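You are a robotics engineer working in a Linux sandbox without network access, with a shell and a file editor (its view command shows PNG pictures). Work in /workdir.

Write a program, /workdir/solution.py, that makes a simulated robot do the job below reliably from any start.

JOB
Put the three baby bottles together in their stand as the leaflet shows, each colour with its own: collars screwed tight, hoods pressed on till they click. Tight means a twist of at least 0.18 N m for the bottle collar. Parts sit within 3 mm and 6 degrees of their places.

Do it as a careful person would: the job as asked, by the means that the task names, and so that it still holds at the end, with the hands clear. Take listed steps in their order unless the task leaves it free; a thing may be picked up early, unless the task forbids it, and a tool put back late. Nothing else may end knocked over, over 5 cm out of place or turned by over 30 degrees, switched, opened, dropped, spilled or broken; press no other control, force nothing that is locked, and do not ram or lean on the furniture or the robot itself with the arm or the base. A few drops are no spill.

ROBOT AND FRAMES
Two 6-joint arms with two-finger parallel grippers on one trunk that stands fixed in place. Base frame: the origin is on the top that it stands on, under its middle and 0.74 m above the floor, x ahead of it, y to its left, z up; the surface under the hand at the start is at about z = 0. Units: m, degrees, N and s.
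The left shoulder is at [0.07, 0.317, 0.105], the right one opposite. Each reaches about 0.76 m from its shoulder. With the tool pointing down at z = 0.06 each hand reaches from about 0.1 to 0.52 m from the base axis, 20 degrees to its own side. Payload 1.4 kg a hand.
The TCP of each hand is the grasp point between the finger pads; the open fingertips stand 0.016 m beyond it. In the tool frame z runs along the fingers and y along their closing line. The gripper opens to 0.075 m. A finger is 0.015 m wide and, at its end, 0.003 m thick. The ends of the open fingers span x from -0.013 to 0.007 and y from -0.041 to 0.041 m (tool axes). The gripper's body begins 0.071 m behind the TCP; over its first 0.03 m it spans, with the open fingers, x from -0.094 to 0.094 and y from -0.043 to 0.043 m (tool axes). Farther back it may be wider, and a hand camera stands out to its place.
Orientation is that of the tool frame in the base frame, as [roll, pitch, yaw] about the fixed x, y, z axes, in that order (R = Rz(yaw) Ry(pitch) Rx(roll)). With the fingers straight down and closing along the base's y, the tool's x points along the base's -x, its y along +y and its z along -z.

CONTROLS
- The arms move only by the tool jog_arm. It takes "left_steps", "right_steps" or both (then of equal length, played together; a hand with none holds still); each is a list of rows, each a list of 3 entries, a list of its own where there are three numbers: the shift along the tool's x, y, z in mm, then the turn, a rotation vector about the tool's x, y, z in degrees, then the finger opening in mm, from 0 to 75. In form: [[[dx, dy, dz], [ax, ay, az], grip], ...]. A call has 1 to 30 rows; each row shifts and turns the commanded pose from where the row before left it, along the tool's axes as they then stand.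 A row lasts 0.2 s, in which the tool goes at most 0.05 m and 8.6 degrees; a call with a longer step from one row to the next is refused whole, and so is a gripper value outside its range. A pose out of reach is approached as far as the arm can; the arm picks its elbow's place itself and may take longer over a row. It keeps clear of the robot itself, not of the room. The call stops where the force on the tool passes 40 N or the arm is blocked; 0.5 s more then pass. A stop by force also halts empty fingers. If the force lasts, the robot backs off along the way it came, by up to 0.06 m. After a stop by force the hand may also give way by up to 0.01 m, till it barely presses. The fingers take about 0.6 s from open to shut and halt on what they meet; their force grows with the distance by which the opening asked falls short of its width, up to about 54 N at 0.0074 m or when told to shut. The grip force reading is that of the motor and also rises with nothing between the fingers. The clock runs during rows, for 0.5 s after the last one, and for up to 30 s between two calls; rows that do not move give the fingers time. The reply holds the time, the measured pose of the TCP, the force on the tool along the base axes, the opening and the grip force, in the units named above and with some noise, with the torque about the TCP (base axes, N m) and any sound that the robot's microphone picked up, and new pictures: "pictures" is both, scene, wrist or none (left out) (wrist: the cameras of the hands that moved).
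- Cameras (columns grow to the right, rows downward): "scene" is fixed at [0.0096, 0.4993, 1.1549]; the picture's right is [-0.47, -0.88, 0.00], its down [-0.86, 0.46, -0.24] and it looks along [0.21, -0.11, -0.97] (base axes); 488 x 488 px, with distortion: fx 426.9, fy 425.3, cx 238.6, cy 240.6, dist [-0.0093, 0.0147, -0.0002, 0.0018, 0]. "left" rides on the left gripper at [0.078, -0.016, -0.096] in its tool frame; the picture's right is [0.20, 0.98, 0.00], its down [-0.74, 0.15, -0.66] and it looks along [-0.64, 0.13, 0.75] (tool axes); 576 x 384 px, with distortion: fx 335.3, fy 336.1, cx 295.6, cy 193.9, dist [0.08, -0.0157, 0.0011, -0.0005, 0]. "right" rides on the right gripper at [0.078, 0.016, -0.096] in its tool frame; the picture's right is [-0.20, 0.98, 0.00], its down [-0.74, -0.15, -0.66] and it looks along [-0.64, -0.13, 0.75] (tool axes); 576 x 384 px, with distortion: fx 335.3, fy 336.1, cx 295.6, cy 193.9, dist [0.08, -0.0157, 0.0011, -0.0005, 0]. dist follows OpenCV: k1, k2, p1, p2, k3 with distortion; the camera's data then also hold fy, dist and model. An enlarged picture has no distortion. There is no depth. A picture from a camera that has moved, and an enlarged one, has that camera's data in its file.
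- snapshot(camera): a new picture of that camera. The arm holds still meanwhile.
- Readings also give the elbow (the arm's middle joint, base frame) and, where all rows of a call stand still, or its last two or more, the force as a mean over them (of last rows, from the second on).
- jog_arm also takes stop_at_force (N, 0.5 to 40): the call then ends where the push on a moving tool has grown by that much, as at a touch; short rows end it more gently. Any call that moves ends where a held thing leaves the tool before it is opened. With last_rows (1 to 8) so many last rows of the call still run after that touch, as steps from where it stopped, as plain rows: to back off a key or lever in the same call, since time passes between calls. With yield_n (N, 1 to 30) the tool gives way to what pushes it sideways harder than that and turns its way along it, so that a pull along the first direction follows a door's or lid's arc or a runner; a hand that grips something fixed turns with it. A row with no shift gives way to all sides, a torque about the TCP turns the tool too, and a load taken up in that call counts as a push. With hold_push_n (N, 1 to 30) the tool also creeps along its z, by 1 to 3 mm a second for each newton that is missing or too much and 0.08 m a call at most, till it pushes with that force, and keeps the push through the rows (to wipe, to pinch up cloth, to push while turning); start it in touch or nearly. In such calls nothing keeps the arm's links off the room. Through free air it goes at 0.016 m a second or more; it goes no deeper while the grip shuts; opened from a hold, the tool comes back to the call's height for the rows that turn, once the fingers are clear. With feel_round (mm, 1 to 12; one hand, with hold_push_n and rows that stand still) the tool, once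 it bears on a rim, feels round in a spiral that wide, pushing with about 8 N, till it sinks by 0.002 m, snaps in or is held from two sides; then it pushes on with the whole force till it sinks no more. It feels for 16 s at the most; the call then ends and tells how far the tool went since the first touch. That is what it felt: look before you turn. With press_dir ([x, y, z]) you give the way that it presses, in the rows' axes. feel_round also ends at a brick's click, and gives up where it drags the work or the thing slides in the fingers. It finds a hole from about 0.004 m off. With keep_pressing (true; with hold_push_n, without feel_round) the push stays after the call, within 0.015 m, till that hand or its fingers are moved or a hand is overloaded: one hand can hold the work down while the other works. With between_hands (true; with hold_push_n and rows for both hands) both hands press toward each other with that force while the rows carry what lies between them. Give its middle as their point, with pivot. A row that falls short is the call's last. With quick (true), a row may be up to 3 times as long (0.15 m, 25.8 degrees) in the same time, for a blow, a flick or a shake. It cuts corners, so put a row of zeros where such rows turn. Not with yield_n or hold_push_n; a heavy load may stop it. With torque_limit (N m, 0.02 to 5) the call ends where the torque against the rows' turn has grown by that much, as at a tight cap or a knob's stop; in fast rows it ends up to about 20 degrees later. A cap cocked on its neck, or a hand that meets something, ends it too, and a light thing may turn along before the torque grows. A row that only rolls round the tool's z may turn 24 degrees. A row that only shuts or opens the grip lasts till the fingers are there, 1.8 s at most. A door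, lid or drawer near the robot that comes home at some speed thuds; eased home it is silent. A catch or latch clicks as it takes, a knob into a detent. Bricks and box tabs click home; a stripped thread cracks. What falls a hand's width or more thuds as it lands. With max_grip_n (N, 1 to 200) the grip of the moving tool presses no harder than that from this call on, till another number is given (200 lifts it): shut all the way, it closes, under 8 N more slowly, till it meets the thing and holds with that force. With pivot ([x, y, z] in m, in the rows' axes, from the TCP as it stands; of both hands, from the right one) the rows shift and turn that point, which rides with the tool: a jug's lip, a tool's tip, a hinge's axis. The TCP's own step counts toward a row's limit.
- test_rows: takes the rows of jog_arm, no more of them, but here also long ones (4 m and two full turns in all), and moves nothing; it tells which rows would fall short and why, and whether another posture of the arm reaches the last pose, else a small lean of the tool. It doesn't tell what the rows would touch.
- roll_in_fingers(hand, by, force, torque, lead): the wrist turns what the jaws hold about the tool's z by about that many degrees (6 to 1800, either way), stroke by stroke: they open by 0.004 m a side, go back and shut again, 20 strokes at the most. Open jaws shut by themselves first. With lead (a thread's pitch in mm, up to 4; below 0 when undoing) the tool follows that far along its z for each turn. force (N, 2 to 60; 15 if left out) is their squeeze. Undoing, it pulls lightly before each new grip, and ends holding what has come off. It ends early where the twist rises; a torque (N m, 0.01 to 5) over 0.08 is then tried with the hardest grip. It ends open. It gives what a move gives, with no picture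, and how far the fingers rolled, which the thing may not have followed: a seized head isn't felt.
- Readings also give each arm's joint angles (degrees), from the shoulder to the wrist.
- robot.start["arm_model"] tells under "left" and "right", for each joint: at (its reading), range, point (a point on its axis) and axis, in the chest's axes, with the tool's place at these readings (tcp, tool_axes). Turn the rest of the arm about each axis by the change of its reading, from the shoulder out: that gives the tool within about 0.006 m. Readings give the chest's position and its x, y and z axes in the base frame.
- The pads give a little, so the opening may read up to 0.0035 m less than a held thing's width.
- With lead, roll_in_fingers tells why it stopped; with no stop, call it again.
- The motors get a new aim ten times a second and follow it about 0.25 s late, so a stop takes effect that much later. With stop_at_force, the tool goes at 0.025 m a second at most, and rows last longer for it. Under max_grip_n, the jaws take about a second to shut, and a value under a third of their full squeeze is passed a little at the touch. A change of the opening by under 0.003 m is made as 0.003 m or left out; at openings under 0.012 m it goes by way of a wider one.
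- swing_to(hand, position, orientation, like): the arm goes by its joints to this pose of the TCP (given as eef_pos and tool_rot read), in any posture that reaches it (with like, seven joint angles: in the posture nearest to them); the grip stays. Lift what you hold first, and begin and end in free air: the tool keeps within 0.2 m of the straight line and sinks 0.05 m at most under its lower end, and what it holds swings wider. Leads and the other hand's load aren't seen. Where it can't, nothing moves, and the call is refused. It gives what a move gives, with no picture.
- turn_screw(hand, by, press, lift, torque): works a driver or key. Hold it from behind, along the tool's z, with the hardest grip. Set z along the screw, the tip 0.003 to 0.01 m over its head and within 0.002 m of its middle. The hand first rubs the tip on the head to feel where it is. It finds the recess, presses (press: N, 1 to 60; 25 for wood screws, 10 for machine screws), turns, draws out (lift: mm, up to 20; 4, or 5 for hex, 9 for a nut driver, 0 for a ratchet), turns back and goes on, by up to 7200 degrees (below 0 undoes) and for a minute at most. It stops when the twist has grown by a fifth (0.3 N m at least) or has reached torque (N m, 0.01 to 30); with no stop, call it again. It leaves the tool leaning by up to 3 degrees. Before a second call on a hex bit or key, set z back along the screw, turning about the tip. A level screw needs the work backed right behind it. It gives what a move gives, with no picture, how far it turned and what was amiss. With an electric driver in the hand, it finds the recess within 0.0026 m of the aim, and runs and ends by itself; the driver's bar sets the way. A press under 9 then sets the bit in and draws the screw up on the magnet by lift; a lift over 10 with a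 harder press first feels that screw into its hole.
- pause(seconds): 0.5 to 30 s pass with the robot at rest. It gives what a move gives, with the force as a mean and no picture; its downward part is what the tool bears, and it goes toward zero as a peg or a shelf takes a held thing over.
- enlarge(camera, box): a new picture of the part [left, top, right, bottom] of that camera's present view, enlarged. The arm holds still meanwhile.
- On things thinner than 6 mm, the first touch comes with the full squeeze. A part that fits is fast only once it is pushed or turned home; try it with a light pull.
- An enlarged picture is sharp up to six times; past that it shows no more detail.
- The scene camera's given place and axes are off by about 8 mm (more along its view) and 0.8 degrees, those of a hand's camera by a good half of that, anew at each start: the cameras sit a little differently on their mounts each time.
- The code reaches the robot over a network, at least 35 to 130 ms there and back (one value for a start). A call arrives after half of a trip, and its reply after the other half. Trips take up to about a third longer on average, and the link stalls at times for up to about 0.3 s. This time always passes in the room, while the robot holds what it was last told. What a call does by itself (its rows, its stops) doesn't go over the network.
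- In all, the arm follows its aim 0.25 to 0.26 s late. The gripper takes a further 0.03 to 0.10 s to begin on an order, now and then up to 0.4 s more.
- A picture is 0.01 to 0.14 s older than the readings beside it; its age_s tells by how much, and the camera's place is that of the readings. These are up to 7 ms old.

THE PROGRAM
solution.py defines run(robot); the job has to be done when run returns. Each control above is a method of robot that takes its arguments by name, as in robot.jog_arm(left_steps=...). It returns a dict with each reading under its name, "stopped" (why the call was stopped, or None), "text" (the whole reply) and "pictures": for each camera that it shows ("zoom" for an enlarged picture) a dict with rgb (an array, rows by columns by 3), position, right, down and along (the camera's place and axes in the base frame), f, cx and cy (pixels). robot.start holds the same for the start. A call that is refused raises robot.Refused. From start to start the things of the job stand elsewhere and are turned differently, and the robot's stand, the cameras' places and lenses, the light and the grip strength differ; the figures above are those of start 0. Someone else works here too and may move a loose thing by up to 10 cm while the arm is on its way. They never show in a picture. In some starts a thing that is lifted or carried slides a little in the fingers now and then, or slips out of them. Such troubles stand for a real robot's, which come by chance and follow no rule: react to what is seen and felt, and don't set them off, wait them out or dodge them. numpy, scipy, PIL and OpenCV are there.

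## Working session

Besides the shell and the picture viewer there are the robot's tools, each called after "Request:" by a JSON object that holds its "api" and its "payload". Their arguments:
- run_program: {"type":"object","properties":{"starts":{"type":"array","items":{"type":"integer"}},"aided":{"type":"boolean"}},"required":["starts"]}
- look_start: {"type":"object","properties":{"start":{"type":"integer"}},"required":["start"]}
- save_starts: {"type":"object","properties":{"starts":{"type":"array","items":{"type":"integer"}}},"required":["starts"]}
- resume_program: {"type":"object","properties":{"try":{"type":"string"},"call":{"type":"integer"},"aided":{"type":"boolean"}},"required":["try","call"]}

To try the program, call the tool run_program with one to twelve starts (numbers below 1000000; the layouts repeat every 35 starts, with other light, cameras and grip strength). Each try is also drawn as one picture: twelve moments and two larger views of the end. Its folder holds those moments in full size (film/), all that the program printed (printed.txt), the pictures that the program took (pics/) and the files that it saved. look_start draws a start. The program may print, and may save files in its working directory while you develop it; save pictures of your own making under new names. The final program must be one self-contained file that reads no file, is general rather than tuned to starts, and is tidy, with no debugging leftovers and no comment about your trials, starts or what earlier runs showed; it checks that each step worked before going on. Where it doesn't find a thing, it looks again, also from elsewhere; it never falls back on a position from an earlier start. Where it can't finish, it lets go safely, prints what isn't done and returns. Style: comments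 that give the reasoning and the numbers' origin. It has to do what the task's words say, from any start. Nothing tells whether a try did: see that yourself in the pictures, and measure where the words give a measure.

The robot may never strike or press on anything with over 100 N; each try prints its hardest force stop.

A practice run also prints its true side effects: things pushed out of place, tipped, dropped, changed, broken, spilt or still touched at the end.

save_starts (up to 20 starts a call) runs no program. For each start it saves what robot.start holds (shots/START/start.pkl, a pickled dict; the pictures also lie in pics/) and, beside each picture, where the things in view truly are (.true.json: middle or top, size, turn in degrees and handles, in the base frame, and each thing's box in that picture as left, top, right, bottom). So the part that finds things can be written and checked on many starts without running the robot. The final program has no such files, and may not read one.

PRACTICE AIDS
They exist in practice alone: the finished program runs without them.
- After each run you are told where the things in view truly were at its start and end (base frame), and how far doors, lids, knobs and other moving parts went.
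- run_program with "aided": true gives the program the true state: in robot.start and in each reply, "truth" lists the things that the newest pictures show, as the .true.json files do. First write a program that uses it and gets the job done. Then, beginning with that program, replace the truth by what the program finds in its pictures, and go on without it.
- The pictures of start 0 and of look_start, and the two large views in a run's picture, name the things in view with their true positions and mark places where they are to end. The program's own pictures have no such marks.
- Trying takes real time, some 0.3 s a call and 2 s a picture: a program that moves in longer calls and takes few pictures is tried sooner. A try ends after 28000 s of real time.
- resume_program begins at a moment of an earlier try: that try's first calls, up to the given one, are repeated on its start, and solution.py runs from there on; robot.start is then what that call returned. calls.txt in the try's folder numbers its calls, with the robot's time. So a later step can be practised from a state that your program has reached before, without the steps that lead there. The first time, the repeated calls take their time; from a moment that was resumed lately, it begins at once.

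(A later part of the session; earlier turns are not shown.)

View /workdir/v/a1.png

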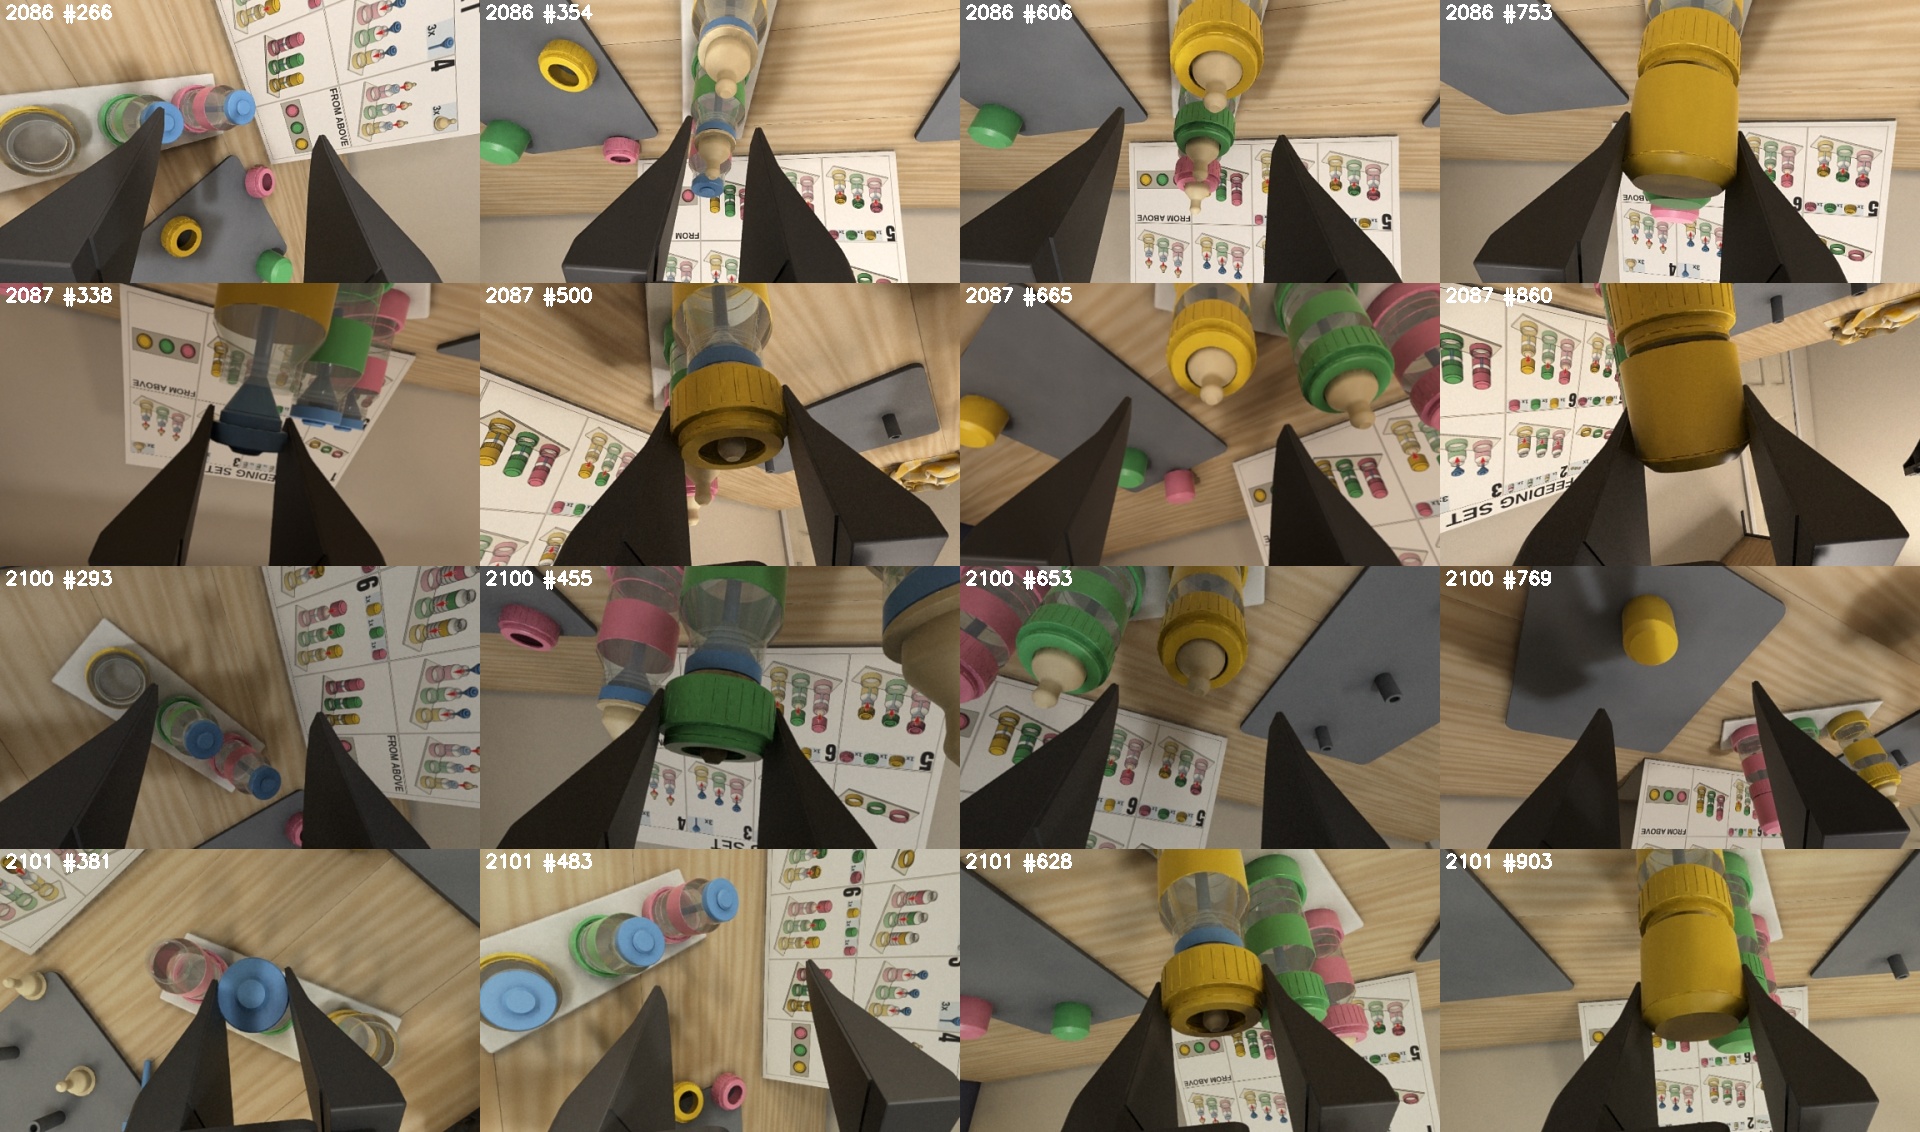

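View /workdir/v/a2.png

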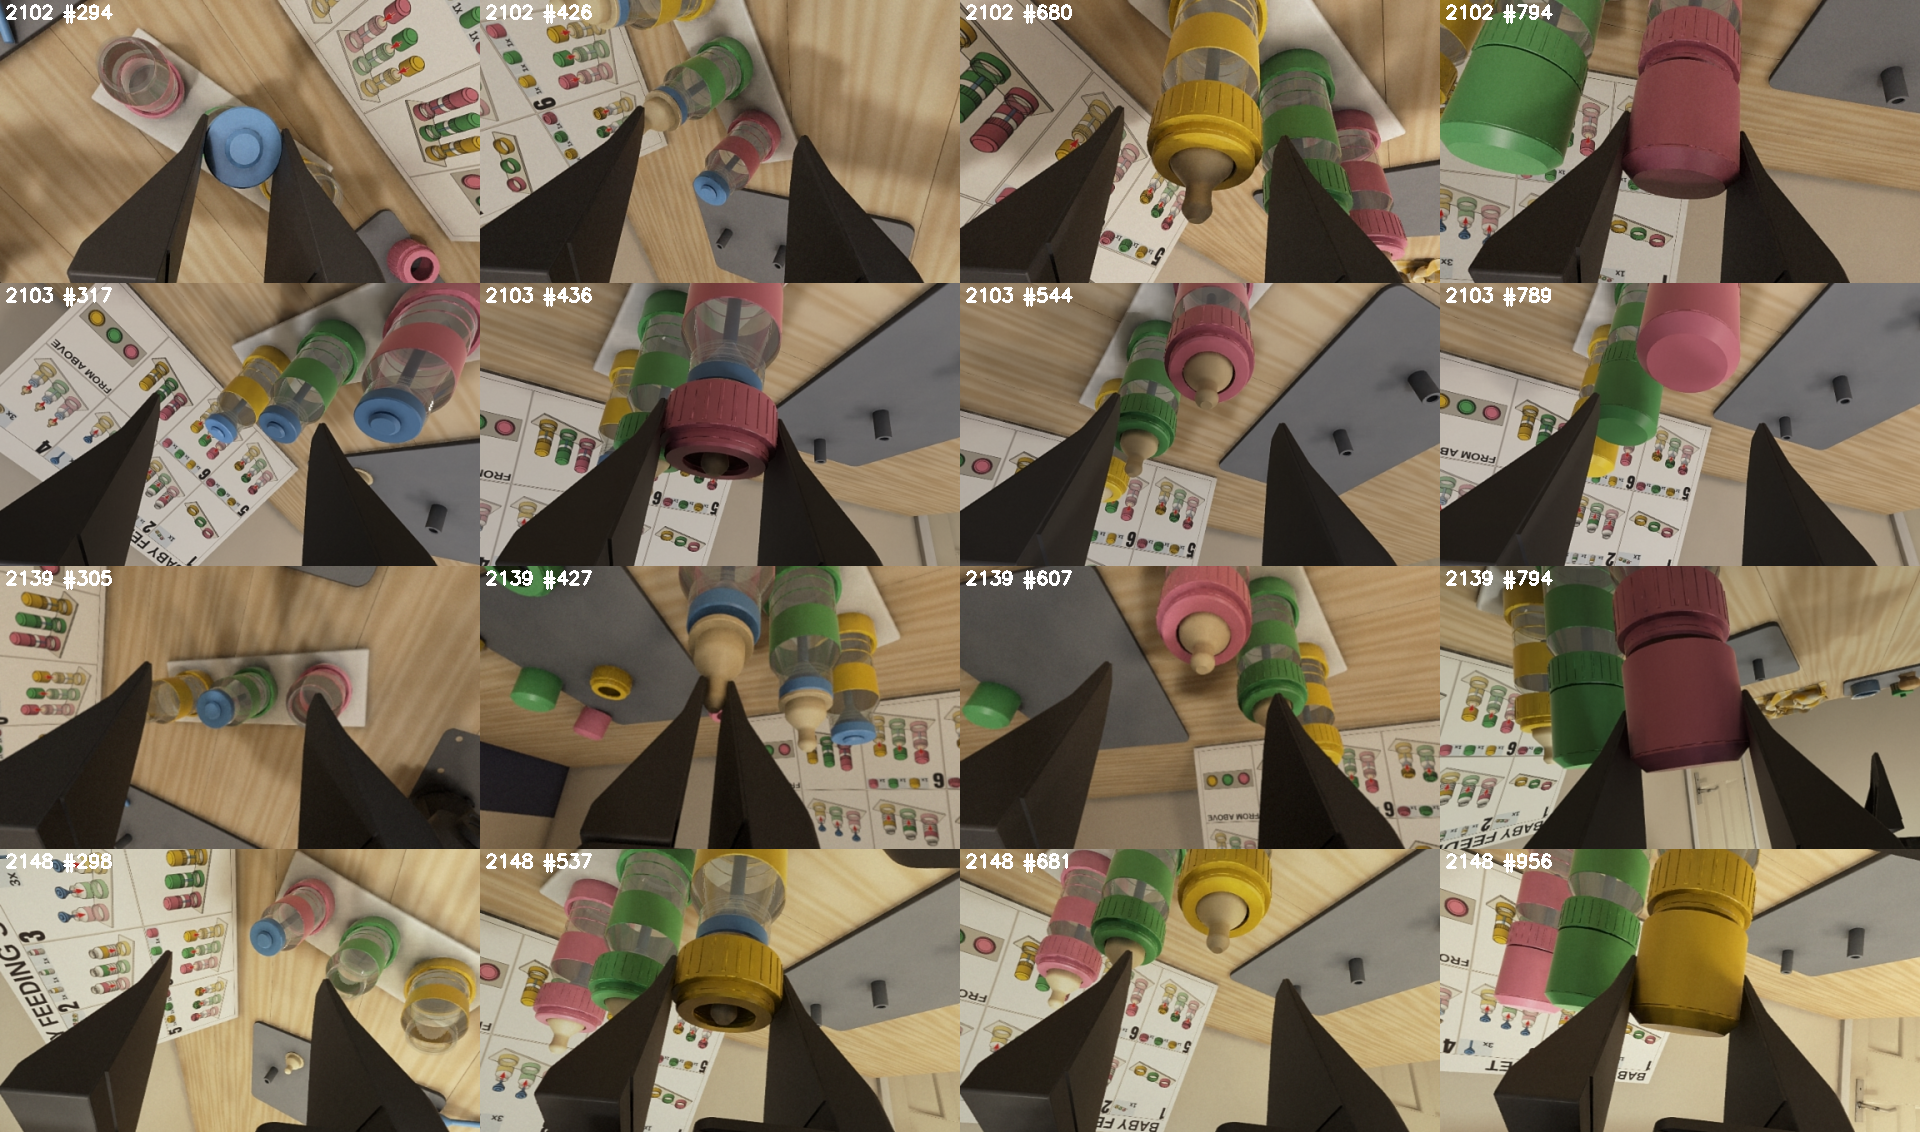

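View /workdir/v/ends.png

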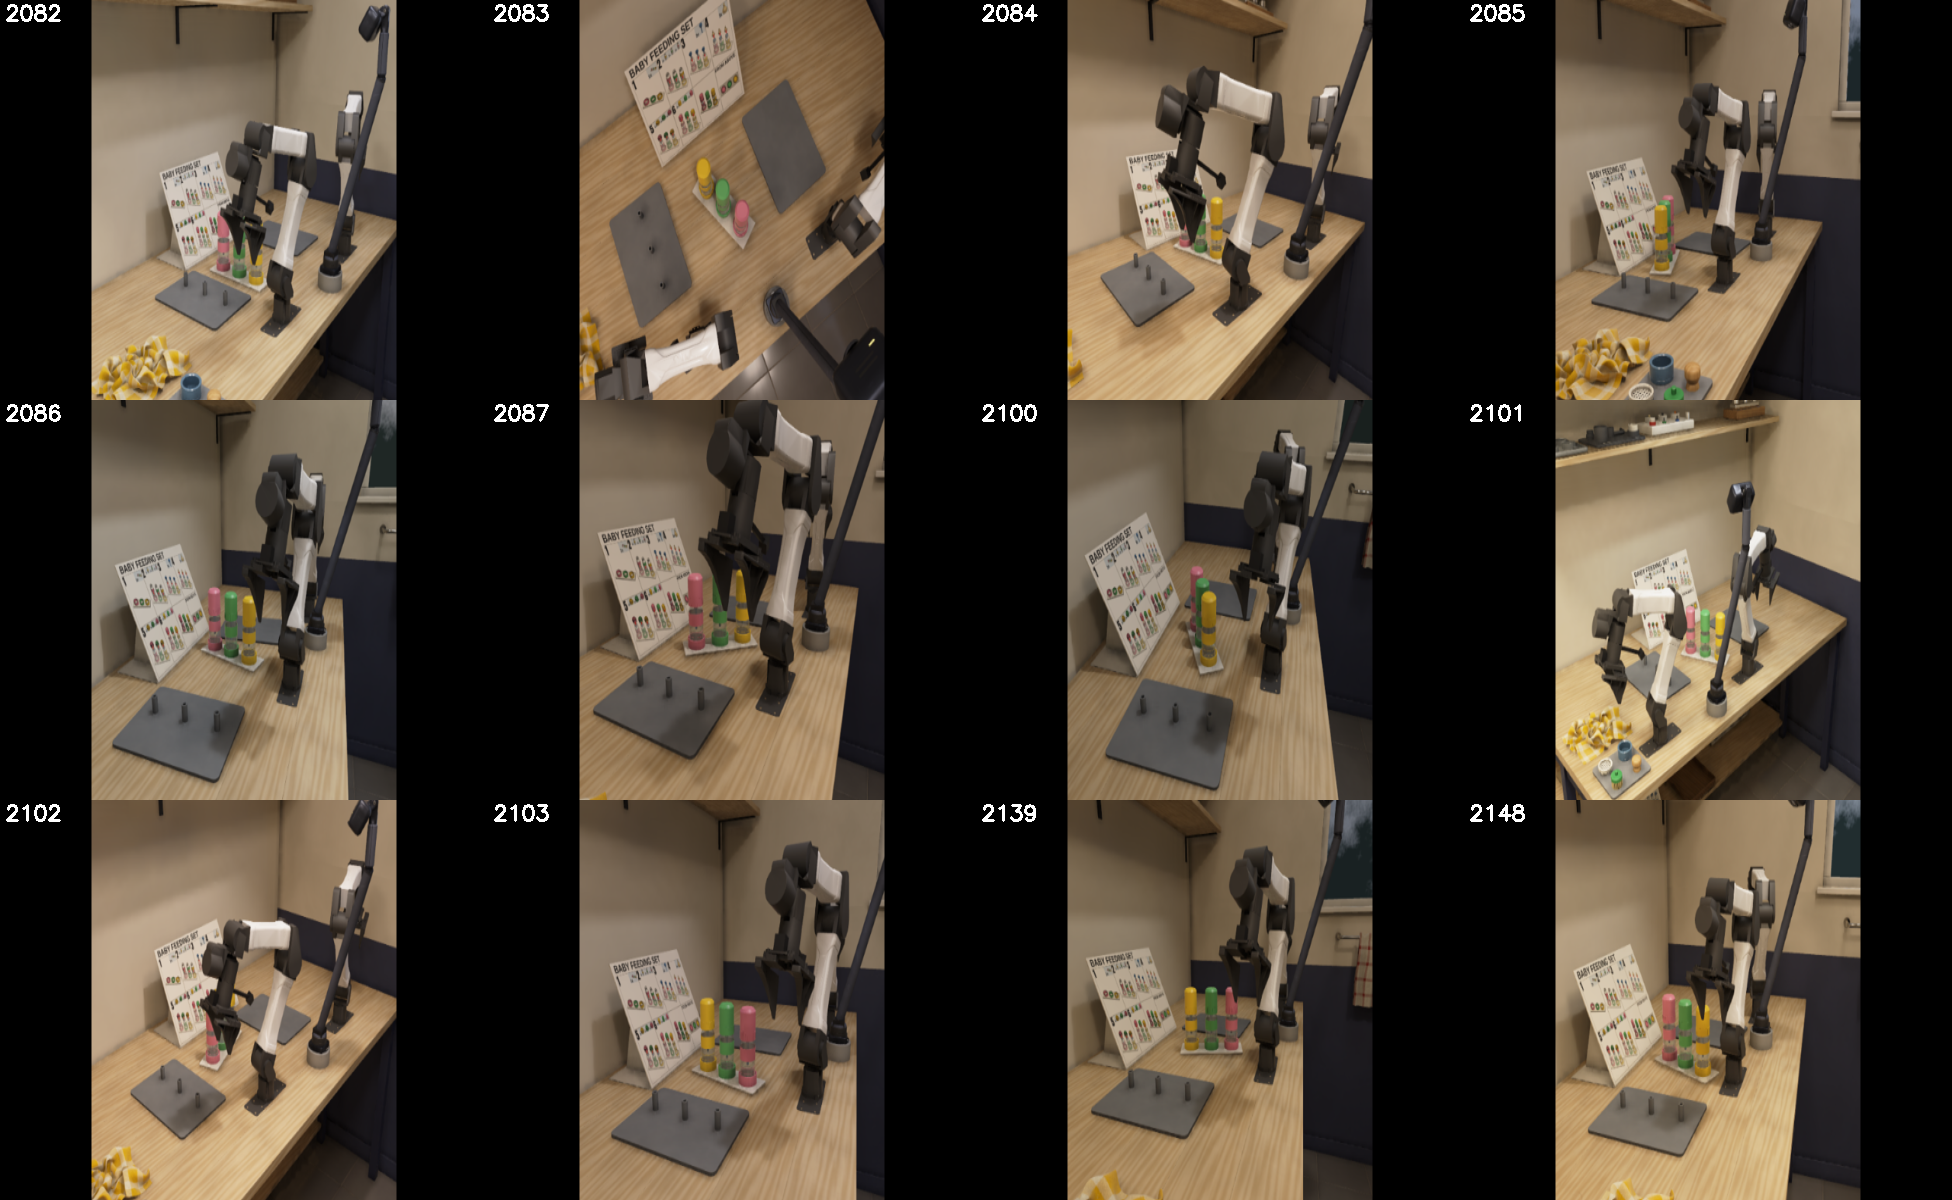

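Request:
{"api": "run_program", "payload": {"starts": [2088,2089,2090,2091,2092,2093,2094,2096,2097,2098,2099]}}

```text
start 2088: the program ran to its end; ended at 1374 s after 779 calls; force stops 1, the hardest at 40 N; side effects: none; picture: runs/071_start2088/film.png
truly, at the start (base frame, m): bottle stand middle [0.375, 0.157, 0.016], turned 94.0 degrees; baby bottle middle [0.366, 0.688, 0.026], turned -177.0 degrees; bottle vent middle [0.211, 0.423, 0.016], turned -133.0 degrees; bottle teat middle [0.228, 0.375, 0.027], turned -179.0 degrees; baby bottle middle [0.363, 0.518, 0.063], turned -77.0 degrees; bottle vent middle [0.49, 0.622, 0.017], turned -52.0 degrees; bottle teat middle [0.433, 0.368, 0.027], turned 59.0 degrees; baby bottle middle [0.139, 0.5, 0.026], turned 98.0 degrees; bottle vent middle [0.493, 0.478, 0.02], turned -139.0 degrees; bottle teat middle [0.518, 0.353, 0.023], turned 169.0 degrees; bottle collar middle [0.49, -0.027, 0.02], turned -180.0 degrees; teat hood middle [0.508, -0.266, 0.028], turned -95.0 degrees; bottle collar middle [0.231, -0.128, 0.022], turned -172.0 degrees; teat hood middle [0.426, -0.164, 0.032], turned -15.0 degrees; bottle collar middle [0.349, -0.067, 0.022], turned 12.0 degrees; teat hood middle [0.204, -0.224, 0.032], turned 150.0 degrees
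truly, at the end (base frame, m): bottle stand middle [0.376, 0.157, 0.016], turned 94.0 degrees; baby bottle middle [0.383, 0.069, 0.064], turned 158.0 degrees; baby bottle middle [0.376, 0.157, 0.064], turned 154.0 degrees; baby bottle middle [0.37, 0.245, 0.064], turned 125.0 degrees; bottle collar middle [0.383, 0.069, 0.12], turned 45.0 degrees; teat hood middle [0.383, 0.069, 0.15], turned -19.0 degrees; bottle collar middle [0.376, 0.157, 0.12], turned 96.0 degrees; teat hood middle [0.376, 0.157, 0.15], turned 1.0 degrees; bottle collar middle [0.37, 0.245, 0.12], turned -51.0 degrees; teat hood middle [0.37, 0.245, 0.15], turned -151.0 degrees; drying board middle [0.375, 0.485, 0.022], turned -90.0 degrees
green bottle placed
yellow bottle placed
pink bottle placed
blue vent placed
blue vent placed
blue vent placed
beige teat placed
beige teat placed
trouble: the grip on the beige teat failed at 9 mm
beige teat placed
green collar placed
pink collar placed
yellow collar placed
green collar tight
pink collar tight
yellow collar tight
green hood placed
pink hood placed
yellow hood placed
green hood clicked
pink hood clicked
yellow hood clicked
green bottle done
pink bottle done
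yellow bottle done

start 2089: the program ran to its end; ended at 1286 s after 748 calls; force stops 0; side effects: none; picture: runs/071_start2089/film.png
truly, at the start (base frame, m): bottle stand middle [0.296, 0.119, 0.016], turned 29.0 degrees; baby bottle middle [0.504, 0.516, 0.063], turned 127.0 degrees; bottle vent middle [0.196, 0.483, 0.016], turned -98.0 degrees; bottle teat middle [0.213, 0.362, 0.027], turned 5.0 degrees; baby bottle middle [0.329, 0.44, 0.063], turned -8.0 degrees; bottle vent middle [0.391, 0.613, 0.017], turned 9.0 degrees; bottle teat middle [0.365, 0.359, 0.027], turned -167.0 degrees; baby bottle middle [0.279, 0.523, 0.063], turned -172.0 degrees; bottle vent middle [0.488, 0.668, 0.012], turned -165.0 degrees; bottle teat middle [0.402, 0.45, 0.027], turned 19.0 degrees; teat hood middle [0.373, -0.232, 0.032], turned 12.0 degrees; bottle collar middle [0.167, -0.197, 0.014], turned 133.0 degrees; teat hood middle [0.514, -0.265, 0.03], turned 175.0 degrees; bottle collar middle [0.426, -0.086, 0.022], turned 177.0 degrees; teat hood middle [0.309, -0.116, 0.032], turned 161.0 degrees; drying board middle [0.375, -0.144, 0.004], turned -92.0 degrees
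truly, at the end (base frame, m): bottle stand middle [0.296, 0.119, 0.016], turned 29.0 degrees; baby bottle middle [0.22, 0.076, 0.064], turned 43.0 degrees; baby bottle middle [0.296, 0.119, 0.064], turned -113.0 degrees; baby bottle middle [0.374, 0.161, 0.064], turned 118.0 degrees; teat hood middle [0.22, 0.076, 0.15], turned 71.0 degrees; bottle collar middle [0.296, 0.119, 0.12], turned 102.0 degrees; teat hood middle [0.296, 0.119, 0.15], turned -80.0 degrees; bottle collar middle [0.374, 0.161, 0.12], turned 96.0 degrees; teat hood middle [0.374, 0.161, 0.15], turned -140.0 degrees; drying board middle [0.361, 0.471, 0.022], turned -84.0 degrees; drip dish middle [0.095, 0.865, 0.023], turned -90.0 degrees; wooden knob middle [0.008, 0.865, 0.028], turned -90.0 degrees
green bottle placed
pink bottle placed
yellow bottle placed
blue vent placed
blue vent placed
blue vent placed
beige teat placed
beige teat placed
beige teat placed
green collar placed
pink collar placed
yellow collar placed
green collar tight
pink collar tight
yellow collar tight
green hood placed
trouble: the pink hood is no longer where it was
yellow hood placed
pink hood placed
green hood clicked
pink hood clicked
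yellow hood clicked
green bottle done
pink bottle done
yellow bottle done

start 2090: the program ran to its end; ended at 1254 s after 779 calls; force stops 0; side effects: none; picture: runs/071_start2090/film.png
truly, at the start (base frame, m): bottle stand middle [0.32, -0.088, 0.016], turned 27.0 degrees; baby bottle middle [0.329, 0.348, 0.063], turned 82.0 degrees; bottle vent middle [0.166, 0.093, 0.012], turned 142.0 degrees; bottle teat middle [0.016, 0.124, 0.019], turned 136.0 degrees; baby bottle middle [0.352, 0.179, 0.063], turned -123.0 degrees; bottle vent middle [0.505, 0.337, 0.017], turned -83.0 degrees; bottle teat middle [0.261, 0.208, 0.027], turned -75.0 degrees; baby bottle middle [0.234, 0.325, 0.063], turned -173.0 degrees; bottle vent middle [0.452, 0.145, 0.019], turned -3.0 degrees; bottle teat middle [0.495, 0.215, 0.024], turned 119.0 degrees; bottle collar middle [0.386, -0.53, 0.019], turned 43.0 degrees; teat hood middle [0.268, -0.382, 0.032], turned -97.0 degrees; bottle collar middle [0.254, -0.47, 0.022], turned 159.0 degrees; teat hood middle [0.453, -0.392, 0.032], turned 70.0 degrees; bottle collar middle [0.341, -0.269, 0.02], turned -127.0 degrees; teat hood middle [0.098, -0.489, 0.024], turned 9.0 degrees
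truly, at the end (base frame, m): bottle stand middle [0.321, -0.089, 0.016], turned 26.0 degrees; baby bottle middle [0.243, -0.128, 0.064], turned -71.0 degrees; baby bottle middle [0.401, -0.05, 0.064], turned 68.0 degrees; bottle teat middle [0.401, -0.049, 0.146], turned 35.0 degrees; bottle collar middle [0.243, -0.128, 0.12], turned 68.0 degrees; teat hood middle [0.322, -0.089, 0.15], turned 126.0 degrees; bottle collar middle [0.401, -0.05, 0.12], turned 70.0 degrees; teat hood middle [0.401, -0.05, 0.15], turned 36.0 degrees; yellow towel middle [0.234, 0.646, 0.015], its own corners [[0.129, 0.519, 0.001], [0.32, 0.528, 0.002], [0.331, 0.769, 0.001], [0.138, 0.763, 0.001]], 33% lying open; drying board middle [0.327, -0.398, 0.004], turned -87.0 degrees; drying board middle [0.325, 0.235, 0.022], turned -90.0 degrees
green bottle placed
pink bottle placed
yellow bottle placed
blue vent placed
blue vent placed
blue vent placed
beige teat placed
beige teat placed
beige teat placed
green collar placed
pink collar placed
yellow collar placed
green collar tight
pink collar tight
yellow collar tight
green hood placed
pink hood placed
yellow hood placed
green hood clicked
pink hood clicked
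yellow hood clicked
green bottle done
pink bottle done
yellow bottle done

start 2091: the program ran to its end; ended at 1567 s after 875 calls; force stops 0; side effects: none; picture: runs/071_start2091/film.png
truly, at the start (base frame, m): bottle stand middle [0.328, -0.014, 0.016], turned 39.0 degrees; baby bottle middle [0.352, 0.487, 0.026], turned 2.0 degrees; bottle vent middle [0.196, 0.304, 0.012], turned 176.0 degrees; baby bottle middle [0.438, 0.361, 0.063], turned 122.0 degrees; bottle vent middle [0.352, 0.251, 0.02], turned -141.0 degrees; bottle teat middle [0.53, 0.175, 0.027], turned -167.0 degrees; baby bottle middle [0.266, 0.48, 0.026], turned -2.0 degrees; bottle vent middle [0.523, 0.287, 0.016], turned 81.0 degrees; bottle teat middle [0.458, 0.205, 0.027], turned 54.0 degrees; bottle collar middle [0.543, -0.348, 0.022], turned 179.0 degrees; teat hood middle [0.404, -0.315, 0.032], turned -123.0 degrees; bottle collar middle [0.239, -0.24, 0.019], turned 85.0 degrees; teat hood middle [0.326, -0.396, 0.032], turned 111.0 degrees; bottle collar middle [0.439, -0.238, 0.019], turned 173.0 degrees; teat hood middle [0.212, -0.363, 0.029], turned -101.0 degrees; drying board middle [0.375, 0.285, 0.022], turned -90.0 degrees
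truly, at the end (base frame, m): bottle stand middle [0.329, -0.014, 0.016], turned 39.0 degrees; baby bottle middle [0.26, -0.069, 0.064], turned -15.0 degrees; bottle vent middle [0.398, 0.04, 0.09], turned 44.0 degrees; bottle teat middle [0.398, 0.04, 0.146], turned -73.0 degrees; baby bottle middle [0.397, 0.041, 0.064], turned 108.0 degrees; bottle teat middle [0.329, -0.013, 0.146], turned -159.0 degrees; bottle collar middle [0.329, -0.014, 0.12], turned -139.0 degrees; bottle collar middle [0.397, 0.041, 0.12], turned 31.0 degrees; drip dish middle [0.095, 0.665, 0.023], turned -90.0 degrees; wooden knob middle [0.008, 0.665, 0.028], turned -90.0 degrees; drying board middle [0.055, 0.71, 0.004], turned -90.0 degrees; yellow towel middle [0.284, 0.695, 0.014], its own corners [[0.159, 0.567, 0.001], [0.37, 0.578, 0.002], [0.381, 0.819, 0.001], [0.188, 0.813, 0.001]], 34% lying open; drip grid middle [0.095, 0.762, 0.017], turned -90.0 degrees; brush head middle [0.008, 0.762, 0.029], turned -90.0 degrees; drying board middle [0.384, -0.368, 0.004], turned -93.0 degrees; drying board middle [0.375, 0.285, 0.022], turned -90.0 degrees
green bottle placed
pink bottle placed
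yellow bottle placed
blue vent placed
blue vent placed
blue vent placed
trouble: the grip on the beige teat failed at 12 mm
beige teat placed
trouble: the right arm was stopped in row 4 (right hand): the held thing left the tool; the commanded pose is now the measured one
beige teat placed
trouble: the left arm was stopped in row 18 (left hand): the held thing left the tool; the commanded pose is now the measured one
beige teat placed
green collar placed
pink collar placed
yellow collar placed
green collar tight
pink collar tight
yellow collar tight
green hood placed
pink hood placed
yellow hood placed
green hood clicked
yellow hood clicked
green bottle done
pink bottle done
yellow bottle done

start 2092: the program ran to its end; ended at 1375 s after 801 calls; force stops 0; side effects: none; picture: runs/071_start2092/film.png
truly, at the start (base frame, m): bottle stand middle [0.326, -0.14, 0.016], turned -20.0 degrees; baby bottle middle [0.359, 0.272, 0.063], turned 83.0 degrees; bottle vent middle [0.2, 0.074, 0.017], turned 90.0 degrees; bottle teat middle [0.159, 0.133, 0.019], turned -99.0 degrees; baby bottle middle [0.614, 0.176, 0.026], turned -91.0 degrees; bottle vent middle [0.388, 0.146, 0.02], turned -86.0 degrees; bottle teat middle [0.5, 0.316, 0.023], turned 94.0 degrees; baby bottle middle [0.226, 0.138, 0.063], turned 173.0 degrees; bottle vent middle [0.464, 0.191, 0.02], turned -51.0 degrees; bottle teat middle [0.446, 0.086, 0.027], turned 31.0 degrees; bottle collar middle [0.453, -0.431, 0.022], turned -48.0 degrees; teat hood middle [0.429, -0.539, 0.032], turned 47.0 degrees; bottle collar middle [0.282, -0.337, 0.022], turned -62.0 degrees; teat hood middle [0.551, -0.557, 0.028], turned 27.0 degrees; bottle collar middle [0.372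, -0.331, 0.02], turned 117.0 degrees; drying board middle [0.379, 0.186, 0.022], turned -92.0 degrees
truly, at the end (base frame, m): bottle stand middle [0.326, -0.14, 0.016], turned -20.0 degrees; baby bottle middle [0.243, -0.109, 0.064], turned -2.0 degrees; baby bottle middle [0.326, -0.139, 0.064], turned -24.0 degrees; bottle teat middle [0.408, -0.169, 0.146], turned -54.0 degrees; bottle collar middle [0.243, -0.109, 0.12], turned -78.0 degrees; teat hood middle [0.243, -0.109, 0.15], turned 100.0 degrees; teat hood middle [0.326, -0.139, 0.15], turned 77.0 degrees; drip dish middle [0.095, 0.565, 0.023], turned -90.0 degrees; wooden knob middle [0.008, 0.565, 0.028], turned -90.0 degrees; drying board middle [0.055, 0.61, 0.004], turned -90.0 degrees; drip grid middle [0.095, 0.662, 0.017], turned -90.0 degrees; yellow towel middle [0.284, 0.596, 0.015], its own corners [[0.179, 0.469, 0.001], [0.37, 0.478, 0.002], [0.381, 0.719, 0.001], [0.188, 0.713, 0.001]], 33% lying open; brush head middle [0.008, 0.662, 0.029], turned -90.0 degrees; drying board middle [0.374, -0.459, 0.004], turned -92.0 degrees; drying board middle [0.38, 0.187, 0.022], turned -92.0 degrees
pink bottle placed
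yellow bottle placed
green bottle placed
blue vent placed
blue vent placed
blue vent placed
beige teat placed
beige teat placed
beige teat placed
green collar placed
pink collar placed
yellow collar placed
green collar tight
pink collar tight
yellow collar tight
green hood placed
pink hood placed
yellow hood placed
green hood clicked
pink hood clicked
yellow hood clicked
green bottle done
pink bottle done
yellow bottle done

start 2093: the program ran to its end; ended at 1365 s after 774 calls; force stops 0; side effects: none; picture: runs/071_start2093/film.png
truly, at the start (base frame, m): bottle stand middle [0.279, 0.203, 0.016], turned -174.0 degrees; baby bottle middle [0.25, 0.711, 0.063], turned 0.0 degrees; bottle vent middle [0.064, 0.676, 0.012], turned 92.0 degrees; bottle teat middle [0.134, 0.564, 0.027], turned -35.0 degrees; baby bottle middle [0.368, 0.7, 0.063], turned 17.0 degrees; bottle vent middle [0.227, 0.582, 0.02], turned 145.0 degrees; bottle teat middle [0.448, 0.532, 0.019], turned -101.0 degrees; baby bottle middle [0.15, 0.642, 0.063], turned -13.0 degrees; bottle vent middle [0.206, 0.477, 0.016], turned 90.0 degrees; bottle teat middle [0.325, 0.493, 0.027], turned 151.0 degrees; bottle collar middle [0.293, 0.083, 0.019], turned -130.0 degrees; teat hood middle [0.284, -0.144, 0.032], turned 56.0 degrees; bottle collar middle [0.139, -0.176, 0.022], turned 12.0 degrees; teat hood middle [0.409, -0.109, 0.032], turned 50.0 degrees; bottle collar middle [0.276, -0.032, 0.022], turned 159.0 degrees; teat hood middle [0.105, -0.059, 0.032], turned -165.0 degrees
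truly, at the end (base frame, m): bottle stand middle [0.279, 0.203, 0.016], turned -174.0 degrees; baby bottle middle [0.368, 0.212, 0.064], turned -151.0 degrees; bottle vent middle [0.368, 0.211, 0.09], turned -11.0 degrees; baby bottle middle [0.28, 0.204, 0.064], turned -66.0 degrees; bottle vent middle [0.28, 0.204, 0.09], turned 177.0 degrees; baby bottle middle [0.192, 0.195, 0.064], turned -138.0 degrees; bottle vent middle [0.192, 0.194, 0.09], turned 15.0 degrees; bottle collar middle [0.368, 0.212, 0.12], turned 94.0 degrees; teat hood middle [0.368, 0.212, 0.15], turned 103.0 degrees; bottle collar middle [0.28, 0.204, 0.12], turned 29.0 degrees; teat hood middle [0.28, 0.204, 0.15], turned 66.0 degrees; bottle collar middle [0.192, 0.195, 0.12], turned 60.0 degrees; teat hood middle [0.192, 0.195, 0.15], turned 139.0 degrees; drying board middle [0.267, 0.596, 0.022], turned -96.0 degrees
green bottle placed
pink bottle placed
yellow bottle placed
blue vent placed
blue vent placed
blue vent placed
beige teat placed
beige teat placed
beige teat placed
green collar placed
pink collar placed
yellow collar placed
green collar tight
pink collar tight
yellow collar tight
green hood placed
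pink hood placed
yellow hood placed
green hood clicked
pink hood clicked
yellow hood clicked
green bottle done
pink bottle done
yellow bottle done

start 2094: the program ran to its end; ended at 1339 s after 780 calls; force stops 0; side effects: none; picture: runs/071_start2094/film.png
truly, at the start (base frame, m): bottle stand middle [0.378, 0.036, 0.016], turned -4.0 degrees; baby bottle middle [0.375, 0.45, 0.063], turned -90.0 degrees; bottle vent middle [0.182, 0.323, 0.012], turned -134.0 degrees; bottle teat middle [0.174, 0.433, 0.019], turned 118.0 degrees; baby bottle middle [0.439, 0.287, 0.063], turned -126.0 degrees; bottle vent middle [0.375, 0.373, 0.05], turned -90.0 degrees; bottle teat middle [0.549, 0.33, 0.023], turned 72.0 degrees; baby bottle middle [0.302, 0.479, 0.063], turned 171.0 degrees; bottle vent middle [0.534, 0.405, 0.017], turned -161.0 degrees; bottle teat middle [0.521, 0.256, 0.024], turned -147.0 degrees; bottle collar middle [0.315, -0.195, 0.022], turned -79.0 degrees; teat hood middle [0.34, -0.348, 0.032], turned 61.0 degrees; bottle collar middle [0.238, -0.163, 0.022], turned -15.0 degrees; teat hood middle [0.422, -0.276, 0.032], turned 92.0 degrees; bottle collar middle [0.471, -0.367, 0.022], turned -161.0 degrees; teat hood middle [0.256, -0.309, 0.032], turned 172.0 degrees
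truly, at the end (base frame, m): bottle stand middle [0.379, 0.036, 0.016], turned -4.0 degrees; baby bottle middle [0.292, 0.042, 0.064], turned -116.0 degrees; bottle vent middle [0.468, 0.03, 0.09], turned 12.0 degrees; bottle teat middle [0.467, 0.029, 0.146], turned 125.0 degrees; baby bottle middle [0.379, 0.036, 0.064], turned 165.0 degrees; baby bottle middle [0.467, 0.03, 0.064], turned 75.0 degrees; bottle vent middle [0.379, 0.036, 0.09], turned 24.0 degrees; bottle teat middle [0.379, 0.036, 0.146], turned -157.0 degrees; bottle collar middle [0.292, 0.042, 0.12], turned -175.0 degrees; teat hood middle [0.292, 0.042, 0.15], turned 144.0 degrees; bottle collar middle [0.379, 0.036, 0.12], turned -107.0 degrees; teat hood middle [0.379, 0.036, 0.15], turned 145.0 degrees; bottle collar middle [0.467, 0.03, 0.12], turned 142.0 degrees; teat hood middle [0.467, 0.03, 0.15], turned 120.0 degrees; drying board middle [0.375, 0.385, 0.022], turned -90.0 degrees; drying board middle [0.346, -0.253, 0.004], turned -99.0 degrees
green bottle placed
pink bottle placed
trouble: the yellow bottle does not sit in its place
yellow bottle placed
blue vent placed
blue vent placed
trouble: the left arm was out of reach
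blue vent placed
beige teat placed
beige teat placed
beige teat placed
green collar placed
pink collar placed
yellow collar placed
green collar tight
pink collar tight
yellow collar tight
green hood placed
pink hood placed
yellow hood placed
green hood clicked
pink hood clicked
yellow hood clicked
green bottle done
pink bottle done
yellow bottle done

start 2096: the program ran to its end; ended at 1322 s after 784 calls; force stops 0; side effects: none; picture: runs/071_start2096/film.png
truly, at the start (base frame, m): bottle stand middle [0.296, -0.042, 0.016], turned 123.0 degrees; baby bottle middle [0.336, 0.366, 0.063], turned -92.0 degrees; bottle vent middle [0.173, 0.161, 0.012], turned 167.0 degrees; baby bottle middle [0.581, 0.34, 0.026], turned 93.0 degrees; bottle vent middle [0.437, 0.204, 0.02], turned -125.0 degrees; bottle teat middle [0.315, 0.324, 0.027], turned -116.0 degrees; baby bottle middle [0.254, 0.397, 0.063], turned 44.0 degrees; bottle vent middle [0.401, 0.384, 0.02], turned 57.0 degrees; bottle teat middle [0.547, 0.412, 0.019], turned 113.0 degrees; bottle collar middle [0.323, -0.468, 0.02], turned -148.0 degrees; teat hood middle [0.32, -0.287, 0.032], turned -32.0 degrees; bottle collar middle [0.211, -0.242, 0.021], turned 129.0 degrees; teat hood middle [0.463, -0.21, 0.03], turned 71.0 degrees; bottle collar middle [0.41, -0.307, 0.022], turned 168.0 degrees; teat hood middle [0.219, -0.382, 0.032], turned -92.0 degrees; drying board middle [0.37, -0.34, 0.004], turned -89.0 degrees
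truly, at the end (base frame, m): bottle stand middle [0.296, -0.042, 0.016], turned 123.0 degrees; baby bottle middle [0.344, -0.115, 0.064], turned 179.0 degrees; bottle teat middle [0.345, -0.115, 0.146], turned -42.0 degrees; baby bottle middle [0.296, -0.042, 0.064], turned -28.0 degrees; baby bottle middle [0.248, 0.033, 0.064], turned -20.0 degrees; bottle vent middle [0.345, -0.115, 0.09], turned -18.0 degrees; bottle teat middle [0.296, -0.041, 0.146], turned -57.0 degrees; bottle collar middle [0.344, -0.115, 0.12], turned -139.0 degrees; teat hood middle [0.344, -0.115, 0.15], turned 68.0 degrees; bottle collar middle [0.296, -0.042, 0.12], turned 1.0 degrees; teat hood middle [0.296, -0.042, 0.15], turned 45.0 degrees; bottle collar middle [0.248, 0.033, 0.12], turned 103.0 degrees; drip dish middle [0.095, 0.665, 0.023], turned -90.0 degrees; wooden knob middle [0.008, 0.665, 0.028], turned -90.0 degrees; drying board middle [0.055, 0.71, 0.004], turned -90.0 degrees; yellow towel middle [0.284, 0.696, 0.015], its own corners [[0.179, 0.569, 0.001], [0.37, 0.578, 0.002], [0.381, 0.819, 0.001], [0.188, 0.813, 0.001]], 33% lying open
pink bottle placed
yellow bottle placed
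green bottle placed
blue vent placed
blue vent placed
blue vent placed
trouble: the grip on the beige teat failed at 9 mm
beige teat placed
beige teat placed
trouble: the left arm was stopped in row 18 (left hand): the held thing left the tool; the commanded pose is now the measured one
beige teat placed
green collar placed
pink collar placed
yellow collar placed
green collar tight
pink collar tight
yellow collar tight
green hood placed
pink hood placed
yellow hood placed
green hood clicked
pink hood clicked
yellow hood clicked
green bottle done
pink bottle done
yellow bottle done

start 2097: the program ran to its end; ended at 1282 s after 739 calls; force stops 0; side effects: none; picture: runs/071_start2097/film.png
truly, at the start (base frame, m): bottle stand middle [0.406, 0.252, 0.016], turned 50.0 degrees; baby bottle middle [0.341, 0.601, 0.063], turned -114.0 degrees; bottle vent middle [0.228, 0.591, 0.016], turned -78.0 degrees; bottle teat middle [0.103, 0.585, 0.019], turned 147.0 degrees; baby bottle middle [0.615, 0.696, 0.026], turned 90.0 degrees; bottle vent middle [0.484, 0.494, 0.02], turned -66.0 degrees; bottle teat middle [0.341, 0.508, 0.027], turned 77.0 degrees; baby bottle middle [0.269, 0.38, 0.026], turned -7.0 degrees; bottle vent middle [0.513, 0.583, 0.02], turned -154.0 degrees; bottle teat middle [0.444, 0.67, 0.027], turned 109.0 degrees; bottle collar middle [0.467, -0.022, 0.022], turned 170.0 degrees; teat hood middle [0.473, -0.176, 0.028], turned 38.0 degrees; bottle collar middle [0.159, -0.048, 0.014], turned 65.0 degrees; teat hood middle [0.368, -0.16, 0.032], turned 19.0 degrees; bottle collar middle [0.326, 0.013, 0.022], turned 100.0 degrees; teat hood middle [0.269, -0.166, 0.032], turned -164.0 degrees
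truly, at the end (base frame, m): teat hood middle [0.464, 0.319, 0.15], turned -84.0 degrees; drying board middle [0.375, 0.585, 0.022], turned -90.0 degrees
pink bottle placed
yellow bottle placed
green bottle placed
blue vent placed
blue vent placed
blue vent placed
beige teat placed
beige teat placed
beige teat placed
green collar placed
pink collar placed
yellow collar placed
green collar tight
pink collar tight
yellow collar tight
green hood placed
pink hood placed
yellow hood placed
green hood clicked
pink hood clicked
yellow hood clicked
green bottle done
pink bottle done
yellow bottle done

start 2098: the program ran to its end; ended at 1331 s after 779 calls; force stops 0; side effects: none; picture: runs/071_start2098/film.png
truly, at the start (base frame, m): bottle stand middle [0.423, -0.255, 0.016], turned -113.0 degrees; baby bottle middle [0.355, 0.178, 0.063], turned -49.0 degrees; bottle vent middle [0.279, -0.03, 0.016], turned 44.0 degrees; bottle teat middle [0.178, 0.08, 0.019], turned -31.0 degrees; baby bottle middle [0.445, 0.17, 0.063], turned 101.0 degrees; bottle vent middle [0.555, 0.129, 0.017], turned -56.0 degrees; bottle teat middle [0.394, -0.017, 0.027], turned 34.0 degrees; baby bottle middle [0.152, -0.049, 0.055], turned -115.0 degrees; bottle vent middle [0.444, 0.088, 0.02], turned 121.0 degrees; bottle teat middle [0.505, -0.016, 0.027], turned 60.0 degrees; bottle collar middle [0.478, -0.508, 0.022], turned -161.0 degrees; teat hood middle [0.479, -0.674, 0.03], turned -47.0 degrees; bottle collar middle [0.151, -0.591, 0.014], turned -20.0 degrees; teat hood middle [0.502, -0.586, 0.032], turned -99.0 degrees; bottle collar middle [0.395, -0.506, 0.022], turned 45.0 degrees; drying board middle [0.375, 0.085, 0.022], turned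 -90.0 degrees
truly, at the end (base frame, m): bottle stand middle [0.424, -0.255, 0.016], turned -113.0 degrees; baby bottle middle [0.459, -0.174, 0.064], turned -91.0 degrees; bottle vent middle [0.39, -0.336, 0.09], turned -32.0 degrees; bottle teat middle [0.391, -0.336, 0.146], turned 80.0 degrees; baby bottle middle [0.424, -0.255, 0.064], turned -12.0 degrees; bottle teat middle [0.423, -0.255, 0.146], turned -13.0 degrees; baby bottle middle [0.39, -0.336, 0.064], turned 61.0 degrees; bottle vent middle [0.424, -0.255, 0.09], turned -68.0 degrees; bottle collar middle [0.459, -0.174, 0.12], turned 147.0 degrees; teat hood middle [0.459, -0.174, 0.15], turned 61.0 degrees; bottle collar middle [0.424, -0.255, 0.12], turned -41.0 degrees; teat hood middle [0.424, -0.255, 0.15], turned -78.0 degrees; bottle collar middle [0.39, -0.336, 0.12], turned 175.0 degrees; teat hood middle [0.39, -0.336, 0.15], turned 67.0 degrees; drip dish middle [0.095, 0.465, 0.023], turned -90.0 degrees; wooden knob middle [0.008, 0.465, 0.028], turned -90.0 degrees
green bottle placed
pink bottle placed
solution.py:1548: RuntimeWarning: invalid value encountered in arccos
  slant = deg(np.arccos(abs(unit(rays[:, 0]) @ thing.axis)))
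yellow bottle placed
trouble: the right arm was stopped in row 14 (right hand): the held thing left the tool; the commanded pose is now the measured one
blue vent placed
blue vent placed
blue vent placed
beige teat placed
beige teat placed
beige teat placed
green collar placed
trouble: the right arm was stopped in row 5 (right hand): the held thing left the tool; the commanded pose is now the measured one
yellow collar placed
pink collar placed
green collar tight
pink collar tight
yellow collar tight
green hood placed
pink hood placed
yellow hood placed
green hood clicked
pink hood clicked
yellow hood clicked
green bottle done
pink bottle done
yellow bottle done

start 2099: the program ran to its end; ended at 1251 s after 757 calls; force stops 0; side effects: none; picture: runs/071_start2099/film.png
truly, at the start (base frame, m): bottle stand middle [0.354, 0.158, 0.016], turned 125.0 degrees; baby bottle middle [0.343, 0.554, 0.063], turned 123.0 degrees; bottle vent middle [0.143, 0.438, 0.012], turned 134.0 degrees; bottle teat middle [0.208, 0.352, 0.019], turned 177.0 degrees; baby bottle middle [0.483, 0.59, 0.063], turned 173.0 degrees; bottle vent middle [0.288, 0.417, 0.02], turned 71.0 degrees; bottle teat middle [0.392, 0.471, 0.027], turned -151.0 degrees; baby bottle middle [0.253, 0.596, 0.063], turned 158.0 degrees; bottle vent middle [0.511, 0.373, 0.017], turned -176.0 degrees; bottle teat middle [0.436, 0.359, 0.023], turned 145.0 degrees; bottle collar middle [0.513, -0.106, 0.022], turned -102.0 degrees; teat hood middle [0.374, -0.225, 0.032], turned 44.0 degrees; bottle collar middle [0.23, -0.057, 0.022], turned -48.0 degrees; teat hood middle [0.494, -0.258, 0.032], turned -171.0 degrees; bottle collar middle [0.333, -0.038, 0.022], turned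 3.0 degrees; teat hood middle [0.233, -0.233, 0.032], turned -17.0 degrees
truly, at the end (base frame, m): bottle stand middle [0.354, 0.158, 0.016], turned 125.0 degrees; baby bottle middle [0.406, 0.086, 0.064], turned 56.0 degrees; baby bottle middle [0.355, 0.157, 0.064], turned 72.0 degrees; bottle vent middle [0.407, 0.086, 0.09], turned 49.0 degrees; baby bottle middle [0.304, 0.229, 0.064], turned 52.0 degrees; bottle vent middle [0.355, 0.157, 0.09], turned 94.0 degrees; bottle collar middle [0.406, 0.086, 0.12], turned 176.0 degrees; teat hood middle [0.406, 0.086, 0.15], turned 70.0 degrees; bottle collar middle [0.355, 0.157, 0.12], turned -139.0 degrees; teat hood middle [0.355, 0.157, 0.15], turned -142.0 degrees; bottle collar middle [0.304, 0.229, 0.12], turned -86.0 degrees; teat hood middle [0.304, 0.229, 0.15], turned 28.0 degrees; drying board middle [0.358, 0.494, 0.022], turned -91.0 degrees; drip dish middle [0.095, 0.865, 0.023], turned -90.0 degrees; wooden knob middle [0.008, 0.865, 0.028], turned -90.0 degrees
green bottle placed
pink bottle placed
yellow bottle placed
blue vent placed
blue vent placed
blue vent placed
beige teat placed
beige teat placed
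beige teat placed
green collar placed
pink collar placed
yellow collar placed
green collar tight
pink collar tight
yellow collar tight
green hood placed
trouble: the grip on the pink hood failed at 0 mm
yellow hood placed
pink hood placed
green hood clicked
pink hood clicked
yellow hood clicked
green bottle done
pink bottle done
yellow bottle done
```

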